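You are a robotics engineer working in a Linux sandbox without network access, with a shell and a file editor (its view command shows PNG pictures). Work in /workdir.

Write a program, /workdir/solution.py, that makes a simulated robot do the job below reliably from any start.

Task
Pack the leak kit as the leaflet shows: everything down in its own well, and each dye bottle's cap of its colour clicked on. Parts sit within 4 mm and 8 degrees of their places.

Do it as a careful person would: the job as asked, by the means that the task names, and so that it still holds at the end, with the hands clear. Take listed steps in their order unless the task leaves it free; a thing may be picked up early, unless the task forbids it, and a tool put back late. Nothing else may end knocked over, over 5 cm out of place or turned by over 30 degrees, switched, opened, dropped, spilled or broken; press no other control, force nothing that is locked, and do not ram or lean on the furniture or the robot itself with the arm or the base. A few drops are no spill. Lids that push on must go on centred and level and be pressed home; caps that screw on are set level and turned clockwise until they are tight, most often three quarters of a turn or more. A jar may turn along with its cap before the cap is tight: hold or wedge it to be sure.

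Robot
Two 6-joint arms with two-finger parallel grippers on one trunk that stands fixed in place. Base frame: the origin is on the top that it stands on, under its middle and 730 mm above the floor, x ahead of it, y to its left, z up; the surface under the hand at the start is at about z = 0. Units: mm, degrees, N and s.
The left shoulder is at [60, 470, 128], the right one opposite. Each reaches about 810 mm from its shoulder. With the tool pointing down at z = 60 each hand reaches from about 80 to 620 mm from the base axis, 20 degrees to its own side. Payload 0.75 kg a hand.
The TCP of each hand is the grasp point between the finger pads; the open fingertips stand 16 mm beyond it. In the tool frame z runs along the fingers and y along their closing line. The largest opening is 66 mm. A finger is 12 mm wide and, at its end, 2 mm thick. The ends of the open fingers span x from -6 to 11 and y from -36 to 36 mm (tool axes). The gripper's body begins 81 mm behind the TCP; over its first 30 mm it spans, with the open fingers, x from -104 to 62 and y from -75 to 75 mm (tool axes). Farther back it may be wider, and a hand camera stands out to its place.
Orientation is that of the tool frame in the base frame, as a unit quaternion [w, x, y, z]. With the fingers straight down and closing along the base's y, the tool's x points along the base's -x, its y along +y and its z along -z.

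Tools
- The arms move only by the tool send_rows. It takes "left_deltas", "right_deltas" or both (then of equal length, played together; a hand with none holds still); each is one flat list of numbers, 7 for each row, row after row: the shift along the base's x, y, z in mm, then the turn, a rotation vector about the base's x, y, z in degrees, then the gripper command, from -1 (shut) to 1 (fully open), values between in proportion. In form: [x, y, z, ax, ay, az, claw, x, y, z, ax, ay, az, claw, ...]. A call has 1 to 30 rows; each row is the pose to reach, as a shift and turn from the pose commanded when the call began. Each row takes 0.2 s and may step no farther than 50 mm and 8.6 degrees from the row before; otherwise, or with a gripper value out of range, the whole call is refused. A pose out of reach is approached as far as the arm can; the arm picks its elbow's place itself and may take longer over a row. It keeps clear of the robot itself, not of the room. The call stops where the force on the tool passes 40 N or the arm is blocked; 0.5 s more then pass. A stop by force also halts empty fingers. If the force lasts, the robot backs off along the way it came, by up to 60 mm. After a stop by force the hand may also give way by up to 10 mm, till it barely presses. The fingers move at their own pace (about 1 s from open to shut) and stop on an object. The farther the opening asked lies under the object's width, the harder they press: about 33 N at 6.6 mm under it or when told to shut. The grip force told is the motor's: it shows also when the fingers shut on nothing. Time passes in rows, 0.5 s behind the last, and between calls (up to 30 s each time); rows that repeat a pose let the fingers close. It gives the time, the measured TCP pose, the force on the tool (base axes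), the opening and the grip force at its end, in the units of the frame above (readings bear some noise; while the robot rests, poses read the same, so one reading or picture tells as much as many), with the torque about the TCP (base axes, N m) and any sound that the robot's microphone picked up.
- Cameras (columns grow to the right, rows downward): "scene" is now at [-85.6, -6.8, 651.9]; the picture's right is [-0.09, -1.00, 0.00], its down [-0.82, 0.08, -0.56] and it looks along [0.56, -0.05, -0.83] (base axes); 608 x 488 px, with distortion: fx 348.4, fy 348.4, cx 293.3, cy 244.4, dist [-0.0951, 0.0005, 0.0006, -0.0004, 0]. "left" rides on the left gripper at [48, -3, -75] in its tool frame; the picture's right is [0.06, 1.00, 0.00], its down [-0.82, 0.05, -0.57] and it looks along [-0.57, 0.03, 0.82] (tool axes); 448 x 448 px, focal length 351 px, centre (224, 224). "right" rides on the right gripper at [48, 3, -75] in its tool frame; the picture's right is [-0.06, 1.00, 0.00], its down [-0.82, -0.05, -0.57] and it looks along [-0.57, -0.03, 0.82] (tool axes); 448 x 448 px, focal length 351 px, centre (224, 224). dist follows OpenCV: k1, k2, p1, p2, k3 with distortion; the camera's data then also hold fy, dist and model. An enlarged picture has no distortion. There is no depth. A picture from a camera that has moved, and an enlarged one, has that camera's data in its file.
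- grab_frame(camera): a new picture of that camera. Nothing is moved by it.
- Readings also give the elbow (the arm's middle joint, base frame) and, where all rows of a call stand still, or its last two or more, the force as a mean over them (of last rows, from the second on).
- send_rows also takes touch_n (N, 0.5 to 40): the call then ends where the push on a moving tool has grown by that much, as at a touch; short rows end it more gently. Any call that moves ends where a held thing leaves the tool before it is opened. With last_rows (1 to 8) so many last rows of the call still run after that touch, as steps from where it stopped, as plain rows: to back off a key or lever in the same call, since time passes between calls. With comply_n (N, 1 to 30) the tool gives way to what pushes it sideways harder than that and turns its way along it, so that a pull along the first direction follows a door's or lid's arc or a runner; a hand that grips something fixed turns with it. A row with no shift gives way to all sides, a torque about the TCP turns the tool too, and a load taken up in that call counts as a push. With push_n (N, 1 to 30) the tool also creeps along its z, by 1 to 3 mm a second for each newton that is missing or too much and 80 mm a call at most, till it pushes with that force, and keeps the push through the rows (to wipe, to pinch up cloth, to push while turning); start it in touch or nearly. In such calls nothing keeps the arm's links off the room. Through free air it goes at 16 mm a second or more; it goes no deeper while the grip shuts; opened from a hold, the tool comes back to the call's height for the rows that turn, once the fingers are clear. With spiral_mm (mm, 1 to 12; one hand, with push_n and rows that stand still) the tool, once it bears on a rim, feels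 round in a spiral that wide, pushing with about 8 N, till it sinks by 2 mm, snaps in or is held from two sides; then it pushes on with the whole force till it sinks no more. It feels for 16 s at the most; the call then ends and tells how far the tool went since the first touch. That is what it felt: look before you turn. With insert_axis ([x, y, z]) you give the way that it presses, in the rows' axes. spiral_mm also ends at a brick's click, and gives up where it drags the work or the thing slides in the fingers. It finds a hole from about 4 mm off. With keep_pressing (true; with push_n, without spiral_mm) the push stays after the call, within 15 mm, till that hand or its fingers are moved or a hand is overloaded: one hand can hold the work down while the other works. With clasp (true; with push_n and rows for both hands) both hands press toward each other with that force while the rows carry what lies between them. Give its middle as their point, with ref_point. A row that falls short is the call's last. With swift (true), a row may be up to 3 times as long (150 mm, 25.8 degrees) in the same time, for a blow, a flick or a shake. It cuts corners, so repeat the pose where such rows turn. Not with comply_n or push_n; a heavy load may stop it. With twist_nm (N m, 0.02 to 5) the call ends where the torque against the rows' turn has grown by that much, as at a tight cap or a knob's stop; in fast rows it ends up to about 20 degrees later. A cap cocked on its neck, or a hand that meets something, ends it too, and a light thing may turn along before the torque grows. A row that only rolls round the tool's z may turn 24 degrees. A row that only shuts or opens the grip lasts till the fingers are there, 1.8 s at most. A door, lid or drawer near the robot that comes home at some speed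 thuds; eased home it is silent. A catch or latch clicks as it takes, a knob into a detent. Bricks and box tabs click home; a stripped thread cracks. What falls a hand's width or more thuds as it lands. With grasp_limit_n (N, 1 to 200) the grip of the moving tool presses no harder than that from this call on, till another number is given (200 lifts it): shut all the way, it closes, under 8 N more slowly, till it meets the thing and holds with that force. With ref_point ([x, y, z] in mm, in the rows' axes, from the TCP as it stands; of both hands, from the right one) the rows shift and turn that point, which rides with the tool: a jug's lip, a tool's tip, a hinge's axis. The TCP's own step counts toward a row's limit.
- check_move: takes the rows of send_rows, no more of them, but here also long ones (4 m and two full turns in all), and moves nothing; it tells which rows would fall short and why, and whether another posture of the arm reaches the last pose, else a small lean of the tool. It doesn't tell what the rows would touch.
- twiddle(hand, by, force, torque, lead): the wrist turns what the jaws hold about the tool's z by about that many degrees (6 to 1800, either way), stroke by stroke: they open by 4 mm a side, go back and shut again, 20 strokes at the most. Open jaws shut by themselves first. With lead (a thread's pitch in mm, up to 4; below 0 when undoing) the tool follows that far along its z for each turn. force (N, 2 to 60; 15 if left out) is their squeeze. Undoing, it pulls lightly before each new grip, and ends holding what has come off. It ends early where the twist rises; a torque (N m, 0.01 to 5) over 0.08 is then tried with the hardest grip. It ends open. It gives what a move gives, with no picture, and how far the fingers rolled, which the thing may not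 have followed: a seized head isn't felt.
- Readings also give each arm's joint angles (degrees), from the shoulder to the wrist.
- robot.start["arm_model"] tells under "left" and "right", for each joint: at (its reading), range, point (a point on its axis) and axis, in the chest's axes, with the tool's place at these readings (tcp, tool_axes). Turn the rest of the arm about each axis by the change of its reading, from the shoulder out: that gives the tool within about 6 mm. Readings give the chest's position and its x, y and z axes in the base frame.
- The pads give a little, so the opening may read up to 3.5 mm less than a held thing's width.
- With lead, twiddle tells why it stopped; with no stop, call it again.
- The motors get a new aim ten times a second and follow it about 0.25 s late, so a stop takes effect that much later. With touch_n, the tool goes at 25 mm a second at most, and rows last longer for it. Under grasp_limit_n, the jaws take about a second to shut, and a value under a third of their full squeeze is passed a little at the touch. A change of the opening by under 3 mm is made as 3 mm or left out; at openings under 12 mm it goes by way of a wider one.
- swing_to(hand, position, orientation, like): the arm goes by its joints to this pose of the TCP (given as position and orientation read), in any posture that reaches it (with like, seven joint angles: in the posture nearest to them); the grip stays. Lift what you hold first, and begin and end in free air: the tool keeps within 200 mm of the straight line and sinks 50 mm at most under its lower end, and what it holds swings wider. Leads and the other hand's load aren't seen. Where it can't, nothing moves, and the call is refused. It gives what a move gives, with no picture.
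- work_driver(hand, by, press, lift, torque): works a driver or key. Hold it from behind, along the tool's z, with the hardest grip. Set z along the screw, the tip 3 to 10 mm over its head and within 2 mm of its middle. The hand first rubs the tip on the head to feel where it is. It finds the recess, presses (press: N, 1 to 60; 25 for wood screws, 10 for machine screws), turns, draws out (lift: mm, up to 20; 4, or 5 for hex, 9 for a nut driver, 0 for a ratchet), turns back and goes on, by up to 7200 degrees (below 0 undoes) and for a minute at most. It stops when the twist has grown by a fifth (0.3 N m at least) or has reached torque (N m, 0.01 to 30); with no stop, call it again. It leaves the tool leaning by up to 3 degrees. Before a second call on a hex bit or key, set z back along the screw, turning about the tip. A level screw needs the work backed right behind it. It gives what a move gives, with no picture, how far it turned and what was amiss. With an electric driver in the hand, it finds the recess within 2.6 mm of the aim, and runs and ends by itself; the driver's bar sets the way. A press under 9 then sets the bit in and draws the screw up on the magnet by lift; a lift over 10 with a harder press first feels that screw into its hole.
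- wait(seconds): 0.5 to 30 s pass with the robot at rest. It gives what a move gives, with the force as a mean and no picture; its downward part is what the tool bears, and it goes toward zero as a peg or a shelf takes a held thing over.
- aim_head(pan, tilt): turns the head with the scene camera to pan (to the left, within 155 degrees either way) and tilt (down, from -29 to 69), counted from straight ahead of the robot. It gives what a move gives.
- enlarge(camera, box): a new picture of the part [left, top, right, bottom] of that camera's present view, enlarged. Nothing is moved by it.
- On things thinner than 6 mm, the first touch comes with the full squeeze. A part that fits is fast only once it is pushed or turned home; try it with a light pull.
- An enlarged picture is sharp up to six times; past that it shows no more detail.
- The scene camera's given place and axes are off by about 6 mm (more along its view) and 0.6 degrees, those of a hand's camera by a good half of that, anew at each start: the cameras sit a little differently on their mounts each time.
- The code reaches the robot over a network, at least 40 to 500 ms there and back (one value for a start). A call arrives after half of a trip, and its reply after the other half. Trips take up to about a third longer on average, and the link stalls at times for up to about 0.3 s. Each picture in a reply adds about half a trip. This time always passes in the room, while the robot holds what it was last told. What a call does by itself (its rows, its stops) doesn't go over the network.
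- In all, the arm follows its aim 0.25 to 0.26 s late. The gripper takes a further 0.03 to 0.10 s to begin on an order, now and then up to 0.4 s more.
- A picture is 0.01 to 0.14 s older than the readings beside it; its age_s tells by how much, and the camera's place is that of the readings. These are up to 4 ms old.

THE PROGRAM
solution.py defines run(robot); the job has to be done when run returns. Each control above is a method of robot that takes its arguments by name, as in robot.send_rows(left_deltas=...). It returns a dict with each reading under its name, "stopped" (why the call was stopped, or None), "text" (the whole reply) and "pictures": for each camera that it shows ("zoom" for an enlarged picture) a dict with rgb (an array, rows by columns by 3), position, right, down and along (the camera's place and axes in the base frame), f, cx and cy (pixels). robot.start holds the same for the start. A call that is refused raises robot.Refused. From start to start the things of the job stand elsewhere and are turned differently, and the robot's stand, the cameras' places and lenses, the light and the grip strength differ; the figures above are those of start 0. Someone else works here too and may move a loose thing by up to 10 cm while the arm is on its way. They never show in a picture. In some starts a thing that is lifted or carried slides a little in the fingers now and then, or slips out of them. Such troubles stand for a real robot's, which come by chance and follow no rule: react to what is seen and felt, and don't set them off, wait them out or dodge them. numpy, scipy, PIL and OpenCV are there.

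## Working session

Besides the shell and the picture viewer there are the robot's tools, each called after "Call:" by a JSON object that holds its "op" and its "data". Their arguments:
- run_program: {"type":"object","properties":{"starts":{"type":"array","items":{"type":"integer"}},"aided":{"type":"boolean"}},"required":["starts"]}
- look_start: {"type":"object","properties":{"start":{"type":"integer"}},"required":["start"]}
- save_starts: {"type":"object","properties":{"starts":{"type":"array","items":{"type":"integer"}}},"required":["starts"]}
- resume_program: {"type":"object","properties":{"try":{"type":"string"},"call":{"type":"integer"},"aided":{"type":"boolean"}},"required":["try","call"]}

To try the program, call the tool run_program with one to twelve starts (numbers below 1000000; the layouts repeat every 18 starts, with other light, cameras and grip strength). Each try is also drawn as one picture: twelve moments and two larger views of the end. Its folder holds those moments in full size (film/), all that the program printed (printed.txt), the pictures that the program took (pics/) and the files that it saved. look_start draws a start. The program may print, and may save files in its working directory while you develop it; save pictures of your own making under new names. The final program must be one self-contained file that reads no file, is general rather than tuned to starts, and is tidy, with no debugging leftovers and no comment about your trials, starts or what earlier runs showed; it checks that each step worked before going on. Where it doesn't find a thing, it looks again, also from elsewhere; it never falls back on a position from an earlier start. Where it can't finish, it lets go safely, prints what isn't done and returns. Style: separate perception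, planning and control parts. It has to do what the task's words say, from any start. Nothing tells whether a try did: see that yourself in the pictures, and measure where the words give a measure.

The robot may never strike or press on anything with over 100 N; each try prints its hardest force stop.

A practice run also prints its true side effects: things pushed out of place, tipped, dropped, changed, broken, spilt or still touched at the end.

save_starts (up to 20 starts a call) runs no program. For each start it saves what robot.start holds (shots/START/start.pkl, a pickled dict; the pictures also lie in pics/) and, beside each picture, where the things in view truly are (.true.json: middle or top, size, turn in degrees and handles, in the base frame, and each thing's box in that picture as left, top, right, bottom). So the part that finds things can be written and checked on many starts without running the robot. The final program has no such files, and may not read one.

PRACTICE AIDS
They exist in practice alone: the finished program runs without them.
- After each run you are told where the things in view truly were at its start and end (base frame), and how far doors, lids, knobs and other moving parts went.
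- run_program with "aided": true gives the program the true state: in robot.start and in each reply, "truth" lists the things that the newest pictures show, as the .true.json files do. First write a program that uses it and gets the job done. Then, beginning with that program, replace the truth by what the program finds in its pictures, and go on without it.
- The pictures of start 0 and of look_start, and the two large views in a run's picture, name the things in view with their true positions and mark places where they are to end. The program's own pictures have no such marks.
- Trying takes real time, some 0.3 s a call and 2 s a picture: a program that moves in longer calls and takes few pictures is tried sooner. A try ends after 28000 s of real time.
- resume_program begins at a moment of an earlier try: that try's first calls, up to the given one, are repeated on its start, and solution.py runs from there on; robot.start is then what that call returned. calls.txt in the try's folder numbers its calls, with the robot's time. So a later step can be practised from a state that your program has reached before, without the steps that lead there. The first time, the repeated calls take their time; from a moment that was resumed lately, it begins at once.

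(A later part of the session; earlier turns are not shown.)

```bash
cd /workdir && ls dev runs | tr '\n' ' ' | fold -w 200 && ls runs/035_start115 | head -20 && cat runs/035_start11[2-7]/printed.txt | head -70
```

```text
dev: armfit.py ba.py base.py caseba.py caseba2.py casefit.py clear0.py e1.py ed.py env.py fake.py fr.py fr2.py hooks.py lagfit.py lg.sh mont.py p1.py p2.py p3.py p4.py plot.py refit.py restore.py scen
edata.py shapefit.py shapes.py show.py state.py t_cal.py t_plan.py t_scene.py t_survey.py t_tones.py truth.py v.py v_setbacks.py x1.py x2.py x3.py x4.py  runs: 002_start1 003_start0 004_start0 005_sta
rt0 006_start0 007_start0 007_start18 007_start36 008_start0 008_start18 008_start36 009_start0 009_start18 010_start1 010_start2 010_start3 010_start4 010_start5 010_start6 010_start7 010_start8 010_
start9 011_start13 011_start14 011_start4 012_start7 013_start10 013_start7 014_start2 014_start20 015_start10 015_start7 016_start10 016_start7 017_start7 018_start7 019_start7 020_start10 020_start7
 021_start0 021_start10 021_start13 021_start2 021_start4 021_start7 022_start0 022_start10 022_start13 022_start2 022_start4 022_start7 023_start11 023_start13 023_start14 023_start16 023_start17 023
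_start3 023_start4 023_start5 023_start7 023_start9 024_start19 024_start21 024_start24 024_start26 024_start29 024_start30 024_start32 024_start33 024_start34 024_start54 026_start32 027_start32 028_
start32 029_start32 030_start32 031_start37 031_start38 031_start39 031_start40 031_start41 031_start42 031_start43 031_start45 031_start49 031_start50 032_start44 032_start46 032_start47 032_start48 
032_start51 032_start52 032_start53 032_start57 032_start58 032_start63 032_start68 032_start72 033_start53 034_start100 034_start101 034_start102 034_start103 034_start104 034_start105 034_start106 0
34_start107 034_start108 034_start109 034_start110 034_start111 035_start112 035_start113 035_start114 035_start115 035_start116 035_start117 calls.txt
film
film.png
pics
printed.txt
solution.py
setback: it is not where it was
The kit is packed.
setback: it does not come up
setback: it does not come up
setback: the fingers are blocked
The kit is packed.
The kit is packed.
setback: the fingers did not close on it
setback: it does not go in
setback: the arm did not arrive
setback: the fingers did not close on it
setback: the fingers did not close on it
setback: the fingers did not close on it
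setback: the fingers did not close on it
setback: the pose of the narrowest bung is in doubt
setback: the fingers did not close on it
setback: the pose of the narrowest bung is in doubt
setback: the fingers did not close on it
setback: the fingers did not close on it
setback: the fingers did not close on it
setback: the arm did not arrive
setback: the arm did not arrive
setback: the fingers did not close on it
setback: the fingers did not close on it
setback: the fingers did not close on it
setback: the fingers did not close on it
setback: it is not where it was
The kit is packed.
The kit is packed.
setback: it is not where it was
The kit is packed.
```

```bash
cd /workdir && cat src/d_wsearch.py
```

```text
# ======================================================================================
# Perception: searching pictures for the case, the leaflet and the parts
# ======================================================================================

PLAIN = [PAINT[name] for name in ('mat', 'foam', 'table')]


class Survey:
    """A view at half its size, with how well the known bodies explain each of its pixels."""

    def __init__(self, view, bodies, small_things=True):
        self.view, self.small_things, (width, height) = view, small_things, view.size // 2
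        self.pixels = 2 * grid(range(width), range(height)) + .5
        self.rays = view.rays(self.pixels).reshape(-1, 3)
        self.depth, self.paint, _ = (a.reshape(height, width) for a in cast(bodies + view.screens(), view.eye, self.rays))
        small = cv2.resize(view.rgb[:2 * height, :2 * width], (int(width), int(height)), interpolation=cv2.INTER_AREA)
        self.tones, plain = tones(small), np.isin(self.paint, PLAIN)
        self.misfits, self.known = {}, np.where(self.paint == PAINT['unknown'], 3, 6).astype(np.float32)
        if small_things:
            span = np.clip(30 * view.f / np.median(np.minimum(self.depth, 1000)), 8, 100)
            usual = tones(cv2.medianBlur(small, 2 * int(span) + 1))
            self.known = np.minimum(self.known, (((self.tones - usual) / np.float32([.05, .07, .11])) ** 2).sum(-1))
        plain = plain if (self.paint == PAINT['mat']).mean() < .03 else self.paint == PAINT['mat']
        if plain.any():
            self.tones -= np.median(self.tones[plain] - PAINT_TONES[self.paint[plain]], 0)
        self.explain(self.paint)
        self.known[self.paint == PAINT['finger']] = 0

    def misfit(self, paint):
        """How unlike a paint each pixel is; shade and glare make a colour paler, but keep its hue."""
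        if paint not in self.misfits:
            tone = PAINT_TONES[paint]
            strength, hue = np.linalg.norm(tone[:2]), unit(tone[:2])
            axes = np.array([np.r_[hue, 0] / (.12 + .25 * strength), np.r_[-hue[1], hue[0], 0] / (.06 + .08 * strength), Z / .27])
            axes *= 2 if paint in PLAIN else 1
            self.misfits[paint] = np.minimum((((self.tones - tone) @ axes.T.astype(np.float32)) ** 2).sum(-1), 9)
        return self.misfits[paint]

    def explain(self, paints):
        for paint in np.unique(paints[paints >= 0]):
            near = cv2.dilate((paints == paint).astype(np.uint8), np.ones((3, 3), np.uint8)) > 0
            self.known[near] = np.minimum(self.known, self.misfit(paint))[near]

    def add(self, shape, T):
        """Takes one more body as known, with all that lies within its outline."""
        depth, paint, _ = (a.reshape(self.depth.shape) for a in cast([(shape, T)], self.view.eye, self.rays))
        inside = depth < self.depth
        self.explain(np.where(inside, paint, -1))
        self.known[inside], self.depth[inside] = 0, depth[inside]

    def unexplained(self, points, size):
        """Whether anything that is not yet known shows at these points, or within size of them."""
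        pixels = self.view.project(points)
        span = int(size * self.view.f / np.median(np.linalg.norm(points - self.view.eye, axis=1)) / 2) + 1
        u, v = np.clip(pixels / 2, 0, self.view.size // 2 - 1).astype(int).T
        return self.view.shows(pixels, 8) & (cv2.blur(self.known, (span, span))[v, u] >= 1.2 * self.small_things - 1e-3)

    def sweep(self, shape, T, shifts):
        """How much better the pixels are explained with the shape at T moved by each of the shifts, less what stays
        unexplained round its outline."""
        view, middles = self.view, apply(T, [shape.middle])[0] + shifts
        far = ((middles - view.eye) @ view.place[:3, 2:3]).astype(np.float32)
        size = np.sort(shape.high - shape.low)
        steps = np.arange(-1.3 * shape.reach, 1.3 * shape.reach, np.sqrt(size[1] * size[2]) / 11) * 1.2 * view.f / far.mean()
        offsets = grid(steps, steps).reshape(-1, 2).astype(np.float32)
        depth, paints, which = cast([(shape, shifted(T, shifts.mean(0)))], view.eye,
                                    view.rays(view.project(middles.mean(0)) + offsets))
        inside = which == 0
        ring = cv2.dilate(inside.astype(np.uint8).reshape(len(steps), -1), np.ones((3, 3), np.uint8)).ravel() > inside
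        centres = view.project(middles).astype(np.float32)

        def cells(mask):
            return tuple(np.clip((centres[:, k:k + 1] + far.mean() / far * offsets[mask, k]) / 2 + .25, 0,
                                 self.known.shape[1 - k] - 1).astype(np.int32) for k in (1, 0))

        kinds, layer, counts = np.unique(paints[inside], return_inverse=True, return_counts=True)
        v, u = cells(inside)
        gains = np.array([self.known - self.misfit(paint) for paint in kinds])[layer, v, u]
        weights = counts[layer] ** -.5 / np.sqrt(counts).sum()
        if not self.small_things:
            return gains @ weights
        away = np.linalg.norm(middles - view.eye, axis=1)[:, None] + depth[inside] - np.linalg.norm(middles.mean(0) - view.eye)
        stray = (self.known * np.where(self.paint == PAINT['unknown'], .12, .4))[cells(ring)].mean(1)
        return (gains * (self.depth[v, u] > away - 12)) @ weights - stray


def likely_poses(surveys, shape, poses, places, count, apart):
    """The best (score, pose, view) triples for a shape at these poses moved to these places, some way apart."""
    found, middle = [], places + apply(poses[0], [shape.middle])[0] * Z
    nearest = np.argmin([survey.view.off_centre(middle) for survey in surveys], 0)
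    for k, survey in enumerate(surveys):
        here = places[(nearest == k) & survey.unexplained(middle, shape.reach)]
        bearings = np.round(unit(here - survey.view.eye) @ (3.5 * survey.view.place[:3, :2]) * survey.small_things) @ (1, 100)
        for patch in [here[bearings == bearing] for bearing in np.unique(bearings)]:
            for T in poses:
                scores = survey.sweep(shape, T, patch)
                for _ in range(4):
                    best = scores.argmax()
                    found.append((scores[best], shifted(T, patch[best]), survey.view))
                    scores[np.linalg.norm(patch - patch[best], axis=1) < apart] = -np.inf
    found.sort(key=lambda triple: -triple[0])
    kept = []
    for triple in found[:400]:
        near = [other for other in kept if np.linalg.norm(apply(other[1] - triple[1], [shape.middle])) < apart]
        if len(kept) < count and len(near) < 3 and all(np.abs(other[1] - triple[1])[:3, :3].max() > .3 for other in near):
            kept.append(triple)
    return kept


class Overview:
    """The scene camera, its pose set right by the case that stands level on the mat."""

    def __init__(self, robot, arms):
        self.robot, self.arms, self.fix, self.whole = robot, arms, np.eye(4), None

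    def aim(self, pan):
        self.robot.aim_head(pan=float(pan), tilt=50.)
        self.whole = self.robot.grab_frame(camera='scene')['pictures']['scene']

    def look(self, centre, radius):
        """An enlarged view of what lies within radius of a point."""
        whole = View(self.whole)
        local = (np.asarray(centre) - whole.eye) @ whole.place[:3, :3]
        flat, (k1, k2) = local[:2] / local[2], self.whole['dist'][:2]
        half = np.minimum(radius / local[2] * whole.f * whole.size / whole.size[1], whole.size / 2 - 1)
        middle = flat * (1 + k1 * (flat @ flat) + k2 * (flat @ flat) ** 2) * whole.f + whole.centre
        middle = np.clip(middle, half, whole.size - half)
        view = View(self.robot.enlarge(camera='scene', box=np.r_[middle - half, middle + half].tolist())['pictures']['zoom'])
        view.place = self.fix @ view.place
        return view.screen(self.arms())


RESTING, ASKEW = np.array([6, 6, 1, 1, 1, 12.]), np.array([6, 6, 6, 12, 12, 12.])


def best_agreeing(view, shape, poses, around):
    """That of the poses at which the shape's edges agree best with the view."""
    def agreement(T):
        contour = Contour(view, shape, T, around + view.screens())
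        if not len(contour.points):
            return 0
        pixels, normals, scale = contour.project(T)
        strength = contour.strength(pixels, normals, np.array([-.7, 0, .7]) * np.median(scale)).max(1)
        return (np.minimum(strength, 1).sum() + 1.5) / (len(strength) + 10)

    return max(poses, key=agreement)


def second_guess(view, part, T, around):
    """Tries what a part's outline says little about: all angles of a bung's wing, all shifts along a stick."""
    if part.winged:
        *body, wing = part.shape.solids
        return best_agreeing(view, Shape([wing]), T @ spin(2, np.arange(0, 180, 4)), around + [(Shape(body), T)])
    return best_agreeing(view, part.shape, T @ pose(np.outer(pitches(60, 2), Z)), around)


def cap_cues(view, T):
    """How well a view bears out that a cap lies this way round: by the groove near its closed end, and by whether
    the end that faces the camera has a dark bore."""
    light, middle, axis = np.log(view.smooth.sum(-1) + 30), apply(T, [12 * Z])[0], T[:3, 2]
    lean, side = unit(view.eye - middle) @ axis, unit(np.cross(axis, view.eye - middle))

    def arc(radius, degrees):
        return radius * (np.cross(side, axis) * np.cos(np.radians(degrees))[:, None] + side * np.sin(np.radians(degrees))[:, None])

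    profile = sample(light, view.project(middle + arc(9.7, pitches(45, 5))[:, None] + np.outer(np.arange(4.5, 9.6, .25), axis))).mean(0)
    groove = (np.minimum(profile[:-8], profile[8:]) - profile[4:-4]).max()
    rows = np.array([arc(radius, way + pitches(25)) for radius in (7.3, 2.5) for way in (90, -90)])
    face = sample(light, view.project(middle + 12 * np.sign(lean) * axis + rows)).mean(1)
    bore = np.clip((face[:2].min() - face[2:].mean() - .35) / .15, -1, 1) * (abs(lean) > .45)
    return np.clip(groove / .02, 0, 3) - bore * np.sign(lean)


def right_way_round(fit, refit):
    """A cap's outline is much the same from both ends: turns its fit end for end if the view speaks for that."""
    other = refit(fit.pose @ turned(np.eye(4), about(0, 180), fit.shape.middle))
    gain = cap_cues(fit.views[0], other.pose) - cap_cues(fit.views[0], fit.pose)
    return other if gain + 3 * (other.quality - fit.quality) > 1 else fit


def rib_cue(view, T, around):
    """How well a view bears out that the torch lies this way round: by the dark ribs, which reach closer to one end."""
    facing = unit(np.cross(np.cross(T[:3, 2], view.eye - T[:3, 3]), T[:3, 2]))
    arc = 12 * rot(np.outer(pitches(48, 6), T[:3, 2])) @ facing
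    bands = [(T[:3, 3] + arc[:, None] + np.outer(end * np.arange(20, 28), T[:3, 2])).reshape(-1, 3) for end in (1, -1)]
    shown = np.all([view.shows(view.project(band)) & in_sight(around + view.screens(), view.eye, band) for band in bands], 0)
    light = np.log(sample(view.smooth.sum(-1) + 30, view.project(bands))).reshape(2, len(arc), -1).mean(-1)
    plain, ribbed = np.median(np.abs(np.diff(light, 2)), axis=1)
    return np.log((ribbed + .004) / (plain + .004)) if shown.mean() > .9 else 0


def best_fit(view, part, guess, around, spread, reach):
    """Fits a part, with a second guess where the first may well have been far off, and the right way round."""
    fit = Fit([view], part.shape, guess, around, spread, reach)
    if (part.winged or part.homes) and reach > 3:
        fit = max(fit, Fit([view], part.shape, second_guess(view, part, fit.pose, around), around, spread, 2), key=lambda fit: fit.merit)
    if part.name == 'torch' and fit.quality > .6 and rib_cue(view, fit.pose, around) < -.8:
        fit = Fit([view], part.shape, fit.pose @ spin(0, 180), around, spread, 2)
    return right_way_round(fit, lambda T: Fit([view], part.shape, T, around, spread, 3)) if part.bottle else fit


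class Finder:
    """Keeps the world's poses in step with what the scene camera shows."""

    def __init__(self, world, overview):
        self.world, self.overview = world, overview

    def search_case(self, view):
        """The best fit of the case anywhere in front of the robot."""
        world = self.world
        ground = [(world.fixtures[0], pose([460, y, FOAM_TOP])) for y in (-150, 150)]
        places = np.insert(grid(range(330, 620, 10), range(-250, 251, 10)).reshape(-1, 2), 2, FOAM_TOP, 1)
        guesses = likely_poses([Survey(view, ground, False)], world.case_shape, spin(2, np.arange(0, 360, 10)), places, 4, 40)
        return max((Fit([view], world.case_shape, T, ground, [12, 12, 8, .6, .6, 5], 20) for _, T, _ in guesses),
                   key=lambda fit: fit.quality)

    def find_case(self):
        world, view = self.world, self.overview.look([460, 0, FOAM_TOP], 330)
        fit = self.search_case(view)
        fit = Fit([view], world.case_shape, fit.pose, [(shape, fit.pose) for shape in world.fixtures], [8, 8, 8, .6, .6, 2], 3)
        if fit.quality > .6:
            world.case = pose(np.r_[fit.pose[:2, 3], FOAM_TOP], about(2, heading(fit.pose[:3, 0])))
            self.overview.fix = world.case @ inverse(fit.pose) @ self.overview.fix
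        return fit.quality > .6

    def find_leaflet(self, least):
        world, view = self.world, self.overview.look([200, 0, 80], 400)
        around, shape = world.bodies(world.leaflet_shape), world.leaflet_shape
        places = np.insert(grid(range(100, 300, 8), range(-240, 241, 8)).reshape(-1, 2), 2, 0, 1)
        guesses = likely_poses([Survey(view, around, False)], shape, spin(2, pitches(35, 5)), places, 8, 20)
        fit = max((Fit([view], shape, T, around, [15, 40, 1, .2, .2, 4], 40) for _, T, _ in guesses), key=lambda fit: fit.quality)
        if fit.quality > least:
            world.leaflet = fit.pose
        return fit.quality > least

    def find_workplace(self):
        """Finds the case and the leaflet, turning the head if need be."""
        for pan, least in ((0, .7), (-20, .7), (20, .7), (0, .5)):
            self.overview.aim(pan)
            if self.find_case() and self.find_leaflet(least):
                return True
        return False

    def panorama(self):
        return [self.overview.look(centre, 235) for centre in apply(self.world.case, [(0, y, -20) for y in (-300, 0, 300)])]

    def follow_case(self, view):
        """If the case has been shoved, moves it in the world, and with it the mat and all that lies on them."""
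        world, spread = self.world, [6, 6, .1, .05, .05, 2]
        around = world.bodies(world.case_shape)
        fit = Fit([view], world.case_shape, world.case, around, spread, 10)
        if fit.quality < .5 and fit.expected > 250:
            found = self.search_case(view).pose
            guess = pose(np.r_[found[:2, 3], FOAM_TOP], about(2, heading(found[:3, 0])))
            fit = Fit([view], world.case_shape, guess, [(shape, guess @ inverse(world.case) @ T) for shape, T in around], spread, 10)
        shove = difference(fit.pose, world.case)
        if fit.quality > .6 and fit.count > 150 and np.abs(shove * (1, 1, 0, 0, 0, 3)).max() > 1.2:
            moved = pose(world.case[:3, 3] + shove[:3] * (1, 1, 0), about(2, heading(fit.pose[:3, 0])))
            for part in world.parts:
                if part.pose is not None and world.level(part.centre()[:2]) > 0:
                    part.pose = moved @ inverse(world.case) @ part.pose
            world.case = moved

    def review(self, parts):
        """Forgets those of these parts that are in plain view of the camera, but no longer where they were."""
        views, gone = self.panorama(), []
        self.follow_case(views[1])
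        for part in parts:
            view = min(views, key=lambda view: view.off_centre(part.centre()))
            fit = Fit([view], part.shape, part.pose, self.world.bodies(part.shape), [2, 2, 1.5, 2, 2, 4], 3)
            bare = len(Contour(view, part.shape, part.pose, []).points)
            if fit.quality < .33 and fit.expected > .5 * bare:
                gone.append(part)
        for part in gone:
            self.world.lose(part)
        return gone

    def case_view(self, centre):
        """An enlarged view of a piece of the case, set right by the case itself."""
        world, view = self.world, self.overview.look(centre, 100)
        fit = Fit([view], world.case_shape, world.case, world.bodies(world.case_shape), [1.5, 1.5, .3, .03, .03, .4], 4,
                  apply(inverse(world.case), [centre])[0])
        if fit.quality > .55:
            view.place = world.case @ inverse(fit.pose) @ view.place
        return view

    def triangulate(self, part, view):
        """Fits a part in the case to a view from the hand and one from the head together, which tell its height."""
        fit = Fit([view, self.case_view(part.centre())], part.shape, part.pose, self.world.bodies(part.shape), [2, 2, 3, 3, 3, 4], 5)
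        if fit.quality > .4:
            part.pose = fit.pose

    def audit(self):
        """Forgets the places of those packed parts that plainly show out of their seats."""
        world = self.world
        self.follow_case(self.overview.look(world.case[:3, 3], 235))
        views = [self.case_view(centre) for centre in apply(world.case, [(0, y, 10) for y in (-100, 0, 100)])]
        for part in [part for part in world.parts if part.packed]:
            view = min(views, key=lambda view: view.off_centre(part.centre()))
            fit = Fit([view], part.shape, part.pose, world.bodies(part.shape), [1.5, 1.5, 2, 3, 3, 4], 5)
            seen, part.pose = part.pose, fit.pose
            if fit.expected > 30 and not (fit.quality > .4 and world.near_seat(part, 4, 3.5, 8)):
                world.lose(part)
            else:
                part.pose = seen

    def surveys(self, views, wanted):
        """Surveys of the views in which all is known but the wanted parts."""
        world = self.world
        surveys = [Survey(view, world.bodies(*[part.shape for part in world.parts])) for view in views]
        for part in world.parts:
            for survey in surveys if part.pose is not None and part not in wanted else ():
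                survey.add(part.shape, part.pose)
        return surveys

    def search_near(self, part, view):
        """Looks for a part in one view, lying in any way close to where it is thought to be."""
        places = self.world.ground(True)
        places = places[np.linalg.norm(places[:, :2] - part.centre()[:2], axis=1) < 30]
        return self.sweep_for(part, self.surveys([view], [part]), places, True, .62) if len(places) else None

    def hideouts(self):
        """Places where a lost part may lie, and how likely it is at each: near the case, and out of the head's sight."""
        places = self.world.ground(True, 10) + 8 * Z
        hidden = ~in_sight(self.world.bodies(), apply(self.overview.fix, [self.overview.whole['position']])[0], places)
        return places, (.04 + hidden) / (1 + (np.linalg.norm(places - self.world.case[:3, 3], axis=1) / 250) ** 2)

    def inventory(self, views, thorough, hopeful=False):
        """Searches the views for the parts whose place isn't known: the surest finds first, to rule out their looks,
        and if hopeful also poor ones."""
        world, surveys = self.world, self.surveys(views, [])
        found = []
        for least in (.68, .55, .42)[:2 + hopeful]:
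            for part in sorted(world.missing(), key=lambda part: part.drab):
                fit = self.search(part, surveys, thorough, least)
                if fit:
                    part.pose, found = world.out_of_wall(part, fit.pose), found + [part]
                    for survey in surveys:
                        survey.add(part.shape, part.pose)
        return found

    def search(self, part, surveys, thorough, least):
        """Looks for a part, first where it is most likely; gives the best fit, if it is of the least quality."""
        world, around = self.world, self.world.bodies(part.shape)
        hunches = [(world.case @ home, [1.5, 5, 1, 1, 1, 1.5], least - .2 if part.last is None else .6) for home in part.homes]
        if part.last is not None:
            seats = [world.seat(part)] if part.bottle is None or part.bottle.pose is not None else []
            hunches += [(T, [3, 3, 4, 4, 4, 6], max(least, .6)) for T in seats + [part.last]]
        for T, spread, enough in hunches:
            view = min((survey.view for survey in surveys), key=lambda view: view.off_centre(T[:3, 3]))
            fit = Fit([view], part.shape, T, around, spread, 6)
            if fit.quality - part.doubt(fit.pose) > enough and fit.count > 25:
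                return fit
        return self.sweep_for(part, surveys, world.ground(thorough), thorough, least)

    def sweep_for(self, part, surveys, places, thorough, least):
        """The same at these places, for a part that rests as usual or, if thorough, in any way."""
        guesses, around = [], self.world.bodies(part.shape)
        for rest in part.rests if thorough else part.rests[:part.usual]:
            poses = spin(2, part.headings(rest, 20)) @ rest
            guesses += likely_poses(surveys, part.shape, poses, places, 6 if least > .6 else 12, 15)
        best, merit = None, 0
        for score, T, view in sorted(guesses, key=lambda triple: -triple[0])[:8 if least > .6 else 16]:
            for spread in [RESTING, ASKEW][:1 + thorough] if score > -1.5 and score / 8 + .9 > merit else ():
                fit = Fit([view], part.shape, T, around, spread, 8)
                quality = fit.quality - part.doubt(fit.pose)
                if quality > (least if score > 0 else .78) and fit.count > 15 and quality + score / 8 - .1 * (spread is ASKEW) > merit:
                    best, merit = fit, quality + score / 8 - .1 * (spread is ASKEW)
        return best

    def inspect(self, part):
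        """Sharpens a part's pose in an enlarged view."""
        view = self.overview.look(part.centre(), 95)
        fit = best_fit(view, part, part.pose, self.world.bodies(part.shape), [3, 3, 1, 3, 3, 8], 4)
        if fit.quality > .45:
            part.pose = self.world.out_of_wall(part, fit.pose)
```

```bash
cd /workdir && cat src/h_hand.py
```

```text
# ======================================================================================
# Control: taking and setting down parts by sight
# ======================================================================================

class Hand:
    """An arm at work; hold is the held part's pose in the tool frame, span its width there, origin where it lay, and
    goal the tool's pose that it last set out for."""

    HOVER = 9.
    SQUASH = .7  # to this share of its width a bung gives in a firm grip
    STRAIGHT = np.array([1.5, 1.5, 1, 1.5, 1.5, 1.2])
    OFFSETS = np.array([[0, 0, 0], [0, 0, 0], [.6, .6, 0], [-.6, -.6, 0], [.6, -.6, 0], [-.6, .6, 0]])
    LINK = Shape([Cone(58, -40, 58, 330, 'finger', spacing=60)])
    BODY = Shape([block((-30, 30), (-85, 85), (-125, -50), 'finger', spacing=60), block((-120, 70), (-32, 32), (-150, -65), 'finger', spacing=60),
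                  Cone(48, -235, 48, -110, 'finger', spacing=60), block((-28, 30), (-62, 62), (-50, 22), 'finger', spacing=60)])

    def __init__(self, robot, name, finder):
        self.arm, self.finder, self.world = Arm(robot, name), finder, finder.world
        self.kin, self.space = self.arm.kin, Space(self.world, self.arm.kin)
        self.part, self.hold, self.span, self.origin, self.goal, self.parked = None, None, None, None, None, False

    def outline(self):
        """The bodies that stand for the arm in the scene camera's pictures."""
        T, elbow, wrist = (a[0] for a in self.kin.limbs(self.arm.joints()[None]))
        return [(self.LINK, pose(a, swing(Z, b - a))) for a, b in ((self.kin.shoulder, elbow), (elbow, wrist))] + [(self.BODY, T)]

    def travel(self, goal, roomy=35.):
        """Goes to a posture by a free route, the slower the less room there is."""
        arm, self.parked, self.kin.fix = self.arm, False, np.eye(4)
        held, left_out = ((self.part, self.hold), [self.part.shape]) if self.part else (None, [])
        route = self.space.route(arm.joints(), goal, max(arm.width(), arm.opening), left_out, held, roomy)
        if route is None:
            raise Setback('no free route')
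        arm.follow(route[0], np.clip(25 + 6 * route[1], 40, 150 if self.part else 210))
        if np.linalg.norm(difference(arm.tool(), self.kin.tool(goal))[:3]) > 14:
            arm.adrift = True
            raise Setback('the arm did not arrive')

    def park(self):
        if not self.parked:
            self.travel(self.kin.parking())
            self.parked = True

    def swing_out(self):
        """Leaves the starting posture outward, clear of the work, before anything is known about it."""
        self.arm.anchor()
        halfway, goal = self.arm.joints(), self.kin.parking()
        halfway[0] = (halfway[0] + goal[0]) / 2
        self.arm.follow([halfway, goal], 210)
        self.parked = True

    def see_case(self, view, point, doubt):
        """Fits the case in a view from the hand, given the covariance of how wrong it may be seen at a point."""
        world = self.world
        reach = np.clip(2 * np.sqrt(np.trace(doubt[:3, :3])) + 4 * np.sqrt(np.trace(doubt[3:, 3:])), 4, 45)
        pivot, around = apply(inverse(world.case), [point])[0], self.world.bodies(world.case_shape)
        fit = Fit([view], world.case_shape, world.case, around, doubt, reach, pivot)
        if reach > 12:
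            around = [(shape, fit.pose @ inverse(world.case) @ T) for shape, T in around]
            fit = Fit([view], world.case_shape, fit.pose, around, 2 * doubt, 8, pivot)
        return fit

    def register(self, point):
        """Takes a view, and sets the arm's pose right by the case as it shows round a point."""
        view, doubt = self.arm.look(), 2 * self.kin.doubt(self.arm.joints(), point)
        if self.part:
            self.part.pose = self.arm.tool() @ self.hold
        for more in (0, np.diag([7, 7, 1, .3, .3, 1.5]) ** 2):
            fit = self.see_case(view, point, doubt + more)
            if fit.quality > .55 and fit.count > 60:
                fix = self.world.case @ inverse(fit.pose)
                view.place, self.kin.fix = fix @ view.place, fix @ self.kin.fix
                break
        return view

    def outlooks(self, low, high, level=FOAM_TOP):
        """Postures of many kinds with the tool in a box of the case's frame and the camera looking down; the camera's
        poses, and the spots at a level that it looks at."""
        random = np.random.default_rng(0)
        places = apply(self.world.case, random.uniform(low, high, (1500, 3)))
        lean, sideways, roll = random.uniform((-5, -25, -150), (45, 25, 150), (1500, 3)).T
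        bearing = heading((places - self.kin.shoulder).T)
        q, strain = self.space.strain(pose(places, about(2, bearing) @ about(0, sideways) @ about(1, -lean) @ about(2, roll) @ DOWN))
        eyes = self.kin.tool(q) @ self.kin.lens()
        spots, ok = eyes[:, :3, 3] + eyes[:, :3, 2] * (level - eyes[:, 2:3, 3]) / eyes[:, 2:3, 2], (strain < .3) & (eyes[:, 2, 2] < -.6)
        return q[ok], eyes[ok], spots[ok]

    def calibrate(self, looks=7):
        """Looks at the case from postures that lie far apart, till the arm's errors are known."""
        postures, _, spots = self.outlooks((-110, -170, 65), (90, 170, 130))
        on_case = (np.abs(apply(inverse(self.world.case), spots)[:, :2]) < (65, 125)).all(1)
        postures, spots = postures[on_case], spots[on_case]
        weights, tried = np.array([4, 3, 3, 1.5, 1.5, .6]), [self.arm.joints()]
        for _ in range(2 * looks):
            known = len(self.kin.sightings)
            if known >= looks:
                break
            margin = 16 if known > 1 else 42
            novelty = np.linalg.norm((postures[:, None] - tried) * weights, axis=-1)
            liking = (novelty.min(1) - .3 * novelty[:, -1]) if known else -novelty[:, 0] + 5 * np.minimum(novelty.min(1), 30)
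            liking[self.space.gaps(postures, Gripper.FULL_OPENING, enough=margin) < margin] = -np.inf
            k = liking.argmax()
            tried.append(postures[k])
            try:
                self.travel(postures[k], margin + 19)
            except Setback:
                self.recover()
                continue
            view, q = self.arm.look(), self.arm.joints()
            fit = self.see_case(view, spots[k], 2 * self.kin.doubt(q, spots[k]))
            if fit.quality > .65:
                self.kin.learn(q, self.world.case @ inverse(fit.pose) @ view.place, spots[k], np.linalg.inv(fit.information))
        return len(self.kin.sightings) >= 3

    def shows(self, eyes, points, *left_out):
        """Which of these points the camera would show well from each of these poses, past the open fingers."""
        local, fingers = apply(inverse(eyes), points), Gripper.shape(Gripper.FULL_OPENING)
        shown = ((np.abs(local[..., :2]) < .56 * local[..., 2:]) & (local[..., 2:] < 380)).all(-1)
        for eye, row in zip(eyes, shown):
            row[row] = in_sight(self.world.bodies(*left_out) + [(fingers, eye @ inverse(self.kin.lens()))], eye[:3, 3], points[row])
        return shown

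    def overlook(self, part):
        """Goes where the camera has a good look at a part."""
        middle, self.arm.opening = apply(inverse(self.world.case), [part.centre()])[0], Gripper.FULL_OPENING
        postures, eyes, spots = self.outlooks(middle + (-110, -110, 50), middle + (110, 110, 120), part.centre()[2])
        cost = np.linalg.norm(spots - part.centre(), axis=1) + np.abs(postures[:, 3:] * (.3, 0, .1)).sum(1)
        cost[self.space.gaps(postures, self.arm.opening) < 16] = np.inf
        few = np.argsort(cost)[:min(np.isfinite(cost).sum(), 80)]
        if not len(few):
            raise Setback(f'the {part.name} is out of reach')
        shown = self.shows(eyes[few], apply(part.pose, part.skin), part.shape).mean(1)
        self.travel(postures[few[(cost[few] - 250 * shown).argmin()]])

    def scout(self, places, chances):
        """Yields views of the likeliest of these places, and lowers the chances of those that they show."""
        (postures, eyes, _), self.arm.opening = self.outlooks((-150, -420, 80), (200, 420, 170)), Gripper.FULL_OPENING
        clear = np.flatnonzero(self.space.gaps(postures, self.arm.opening) > 20)[:200]
        postures, shown = postures[clear], self.shows(eyes[clear], places)
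        for _ in range(5):
            best = (shown @ chances).argmax()
            chances[shown[best]] *= .15
            self.travel(postures[best])
            yield self.arm.look()

    def see(self, part, view, reach):
        """Fits a loose part in a view from the hand, and tells whether it is there; if not, its place is forgotten."""
        if part.bottle and self.world.lodged(part):
            return self.see_capped(part, view)
        around = self.world.bodies(part.shape)
        fit = best_fit(view, part, part.pose, around, [4, 4, 1.5, 1.5, 1.5, 8], reach)
        if fit.quality < .7:
            askew = best_fit(view, part, part.pose, around, 1.3 * ASKEW, 2 * reach)
            fit = askew if askew.merit > fit.merit + .06 * fit.expected + 3 else fit
        found = fit.quality < .55 and self.finder.search_near(part, view)
        if found:
            fit = best_fit(view, part, found.pose, around, [2, 2, 1.5, 1.5, 1.5, 4], 4)
        part.pose = self.world.out_of_wall(part, fit.pose)
        if fit.quality < .45:
            part.misses.append(part.centre())
            self.world.lose(part)
        return part.pose is not None

    def see_capped(self, cap, view):
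        """The same for a cap on its bottle, where it has few edges of its own."""
        bottle, around = cap.bottle, self.world.bodies(cap.shape, cap.bottle.shape)
        capped, bare = (Fit([view], shape, bottle.pose, around, [1, 1, .3, .5, .5, .1], 3) for shape in (cap.capped, bottle.shape))
        if capped.quality > max(bare.quality - .04, .3):
            bottle.pose, cap.pose = capped.pose, cap.nearest(capped.pose @ cap.seat, cap.pose)
        else:
            self.world.lose(cap)
        return cap.pose is not None

    def see_held(self, view, guess, spread, reach):
        """Fits the held part, also as it would look if it had given way as far as the fingers have closed."""
        part, tool = self.part, self.arm.tool()
        axes, pivot = np.kron(np.eye(2), tool[:3, :3]), apply(inverse(guess) @ tool, [Gripper.TIP - 4 * Z])[0]
        share = (self.arm.width() + .4 + .04 * part.squeeze) / self.span
        shapes = [part.shape] + [part.squashed(inverse(tool) @ guess, share)] * int(.55 < share < .95)
        return max((Fit([view], shape, guess, self.world.bodies(part.shape), axes @ np.diag(np.square(spread)) @ axes.T,
                        reach, pivot) for shape in shapes), key=lambda fit: fit.merit)

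    def check_hold(self, view, either_way=False):
        """Makes sure that the part is still in the fingers, and finds how it sits there now."""
        if self.arm.width() < 3:
            raise Setback('the fingers are empty')
        tool, slight = self.arm.tool(), [2, .6, 2, 1.5, 5, 1.5]
        fit = self.see_held(view, tool @ self.hold, slight, 4)
        if fit.quality < .65:
            wide = self.see_held(view, tool @ self.hold, [7, 1, 7, 8, 18, 10], 14)
            fit = wide if wide.merit > fit.merit + .06 * fit.expected + 3 else fit
        if fit.quality > .3:
            self.hold = inverse(tool) @ (right_way_round(fit, lambda T: self.see_held(view, T, slight, 3)) if either_way else fit).pose
        self.part.pose = tool @ self.hold

    def approach(self, part, tool, opening):
        """Lines up the fingers, open so far or (unless shut) more, above a pose at a part. Gives that pose as set right
        by sight, or None where the part turns out to lie otherwise than planned for."""
        arm, world, grip, self.goal = self.arm, self.world, inverse(part.pose) @ tool, tool
        path = self.kin.solve(np.array([tool @ pose(-Planner.BACK * Z), tool @ pose(-22 * Z), shifted(tool, self.HOVER * Z), tool]))[0]
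        arm.opening = opening and self.space.widest(path, opening, [part.shape])
        arm.anchor()
        self.travel(path[0])
        for reach in (7, 3):
            before = part.pose
            if not self.see(part, self.register(part.centre()) if world.by_case(part) else arm.look(), reach):
                raise Setback('it is not where it was')
            part.pose = part.nearest(part.pose, before)
            tool = part.pose @ grip
            change = difference(tool, self.goal)
            if np.linalg.norm(change[:3]) > 7 or np.linalg.norm(change[3:]) > 12:
                return None
            arm.glide(tool @ pose(-22 * Z) if reach > 3 else self.kin.tool(self.kin.heaved(self.kin.solve(tool)[0], self.HOVER)))
        arm.line_up(tool, Gripper.TIP, np.array([.8, .8, .8, 1.5, 1.5, 1.5]), 4)
        return tool

    def roll(self, part, tool, stroke):
        """Rolls a lying part by a stroke of the shut fingers, a little below its top."""
        arm, tool = self.arm, self.approach(part, tool, 0)
        if tool is not None:
            top = self.world.level(part.centre()[:2]) + 2 * part.shape.high[0]
            tool = shifted(tool, min(top - 2 - apply(tool, Gripper.fingers(0))[:, 2].min(), 0) * Z)
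            arm.lower(tool, Gripper.TIP, .8)
            arm.follow(self.kin.solve(shifted(tool, np.outer((0, .5, 1), stroke)))[0], 15)
            arm.heave(14)
            arm.glide(arm.tool() @ pose(-25 * Z))
            part.pose, self.goal = shifted(part.pose, stroke / 3), None

    def grasp(self, part, tool, grasp):
        """Goes to a part and closes the fingers on it; tells whether it lay as planned for."""
        arm, grip = self.arm, inverse(part.pose) @ tool
        tool = self.approach(part, tool, grasp.openings)
        if tool is None:
            return False
        if arm.lower(tool, Gripper.TIP) > 2.5:
            arm.grip(grasp.breadths + 4)
            part.cramped = arm.lower(tool, Gripper.TIP) > 3.5
            if part.cramped:
                raise Setback('the fingers are blocked')
        arm.grip(0, part.squeeze)
        if not grasp.widths * (self.SQUASH if part.winged else 1) - 7 < arm.width() < grasp.breadths + 7:
            arm.grip(grasp.openings)
            raise Setback('the fingers did not close on it')
        self.part, self.origin, part.misses, self.hold = part, part.pose, [], grasp.skews @ inverse(arm.tool()) @ part.pose
        self.span, self.hold[1, 3], arm.clicked = float(grasp.widths), (grasp.skews @ inverse(grip))[1, 3], False
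        return True

    def lift(self):
        """Raises the gripped part and looks at it; lets go if it, or something gripped along with it, holds fast."""
        start = self.arm.tool()
        self.arm.heave(16)
        if self.arm.height(start, Gripper.TIP) < 6:
            self.let_go()
            raise Setback('it does not come up')
        self.check_hold(self.arm.look(), either_way=self.part.bottle is not None)

    def held_grasp(self):
        return Grasps(inverse(self.hold)[None], np.array([self.span]), np.zeros(1))

    def let_go(self):
        """Opens the fingers as far as there is room, higher up if they are wedged in the well, and draws them back."""
        arm, part = self.arm, self.part
        for last in (False, False, True):
            arm.relax()
            q = arm.joints()
            arm.grip(self.space.widest(np.array([q, self.kin.heaved(q, 10)]), self.held_grasp().releases[0], [part.shape]))
            if last or part.push or arm.width() > self.span + 2:
                break
            arm.grip(0, part.squeeze)
            arm.heave(5)
        part.clicked, self.part = arm.clicked and part.bottle is not None, None
        arm.heave(10)
        arm.glide(arm.tool() @ pose(-25 * Z))

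    def tolerance(self, play):
        """How far each shift and turn of the held part may be off, where it has so much play."""
        return np.array([play / 3, play / 3, .5, 1.2, 1.2, min(1.5, np.degrees(play / 3 / self.part.shape.reach))])

    def set_down(self, move):
        """Brings the held part over its target, lines it up by sight, lowers it and lets go. Gives up where the part
        has shifted in the fingers too far for this move."""
        arm, part, end, self.goal = self.arm, self.part, move.tool @ self.hold, move.tool
        lift = (end - move.target)[2, 3]
        depth, play = max(part.depth * move.final - lift, 0), part.play if move.final else 3.5
        self.travel(self.kin.heaved(self.kin.solve(shifted(move.tool, depth * Z))[0], self.HOVER))
        for offset in self.OFFSETS:
            for _ in range(3):
                view = self.register(end[:3, 3])
                self.check_hold(view)
                if part.bottle and move.final:
                    end = self.see_bottle(view)
                tool = shifted(part.nearest(end, part.pose), play * offset + part.bias) @ inverse(self.hold)
                change, foot = difference(tool, move.tool), self.hold[:3, 3]
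                if np.linalg.norm(change[:3]) > 6 or np.linalg.norm(change[3:]) > 8:
                    return False
                entry = shifted(tool, max(depth - 1.5, 0) * Z)
                if not arm.line_up(entry, foot, self.tolerance(play)):
                    break
            if self.insert(tool, depth) if move.final else arm.lower(tool, foot) < 6:
                part.pose = shifted(part.nearest(end, part.pose), -lift * Z)
                self.let_go()
                return True
            arm.heave(max(self.HOVER - arm.height(entry, foot), 3))
        raise Setback('it does not go in')

    def insert(self, tool, depth):
        """Lowers the held part till its foot is in, and then on; tells whether it got down or at least well in."""
        arm, part, foot, goal, first = self.arm, self.part, self.hold[:3, 3], (tool @ self.hold)[2, 3], max(depth - 5, 0)
        for last in (False, False, True):
            entered = arm.lower(shifted(tool, first * Z), foot, 2 if first else 1.2) < 2.5
            if first or last or np.linalg.norm(arm.stray(tool)[:2]) < .8 * part.play:
                break
            arm.line_up(tool, foot, self.tolerance(part.play))
        if entered and first:
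            self.drive_home(tool, gently=True)
        self.check_hold(arm.look())
        if entered and (arm.clicked and part.bottle or part.pose[2, 3] - goal < max(depth - 8, 2.5)):
            return True
        self.world.note_lean(part)
        return False

    def drive_home(self, tool, gently=False):
        """Takes the held part straight down, with a light push where a loose one sticks."""
        arm, part, foot = self.arm, self.part, self.hold[:3, 3]
        height = max(arm.height(tool, foot), 1)
        for level in np.linspace(height, 0, int(height / 8) + 2)[1:]:
            if arm.sink(shifted(tool, level * Z), foot, self.tolerance(part.play) + .5) > 3:
                break
        if part.push:
            self.press_home(tool, .045 if gently and part.winged else 0.)
        for _ in range(0 if part.push else 2):
            if arm.height(tool, foot) > 2:
                arm.press(4, 1.7 * arm.stray(tool), arm.height(tool, foot))
        arm.relax()

    def press_home(self, tool, slack):
        """Presses a tight part ever harder, but the less the more the tool leans, and pushes back against all that
        would take the fingertips out of line. A bung is home when it is down, give or take a slack for each newton; a
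        cap when it snaps, or when it is down under the full force."""
        arm, part = self.arm, self.part
        force, most, lean, rounds_home = 2., min(27, 14 / np.linalg.norm(tool[:2, 2])), np.zeros(6), 0
        for _ in range(10):
            stray, down = arm.stray(tool), arm.height(tool, self.hold[:3, 3]) < .8 + slack * force
            arm.clicked |= down and force > 26
            rounds_home += bool(arm.clicked if part.bottle else down or rounds_home)
            straight = part.bottle or rounds_home > 3 or (np.abs(stray) < self.STRAIGHT).all()
            if rounds_home and straight or np.linalg.norm(arm.value('contact_force')) > 33:
                break
            force = force if rounds_home else min(force + 3.5, most)
            lean = np.clip(lean + .7 * stray, -4 * self.STRAIGHT, 4 * self.STRAIGHT)
            arm.press(force, stray + lean)

    def press_on(self):
        """Presses home a part that has been gripped where it sticks, and lets go. A bung's wing has some play between
        the fingers, so they turn farther than it is to, and farther still each time that it has stayed behind."""
        part = self.part
        self.check_hold(self.register(part.centre()))
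        seat, behind = part.nearest(self.world.seat(part), part.pose), -np.clip(self.world.offset(part)[5], -10, 10)
        part.lead = np.clip(part.lead + .8 * behind, -28, 28) if part.lead * behind > 0 else .55 * behind
        self.drive_home(seat @ spin(2, part.lead) @ inverse(self.hold))
        part.pose = seat
        self.let_go()

    def see_bottle(self, view):
        """Fits the bottle that the held cap is for, and gives the cap's seat on it."""
        bottle = self.part.bottle
        fit = Fit([view], bottle.shape, bottle.pose, self.world.bodies(bottle.shape), [.8, .8, .3, .3, .3, .1], 3)
        if fit.quality > .5:
            bottle.pose = fit.pose
        return self.world.seat(self.part)

    def put_back(self):
        """Sets the held part down where it was taken from."""
        return self.set_down(Move(0, target=self.origin, tool=self.origin @ inverse(self.hold)))

    def abandon(self):
        """Lowers the held part till it meets something, and lets go."""
        arm = self.arm
        for _ in range(12):
            if arm.lower(shifted(arm.tool(), -20 * Z), Gripper.TIP, 4) > 4:
                break
        self.part.pose = arm.tool() @ self.hold
        self.let_go()

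    def recover(self):
        """After a setback: forgets the place of a part that has left the fingers, lets go of one that sticks in its
        seat, and frees the hand."""
        arm, part = self.arm, self.part
        if self.goal is not None:
            self.space.shunned.append(self.goal)
            self.goal = None
        if part:
            part.pose = arm.tool() @ self.hold
            if arm.width() < 3:
                self.world.lose(part)
                self.part = None
            elif self.world.lodged(part):
                self.let_go()
            elif part.bottle and arm.clicked:  # the bottle has come up with its cap
                self.part, self.hold, self.origin = part.bottle, self.hold @ inverse(part.seat), part.bottle.pose
                part.clicked, part.bottle.packed = True, False
                self.world.settle(part)
        if arm.adrift:
            arm.heave(12)
            arm.anchor()
```

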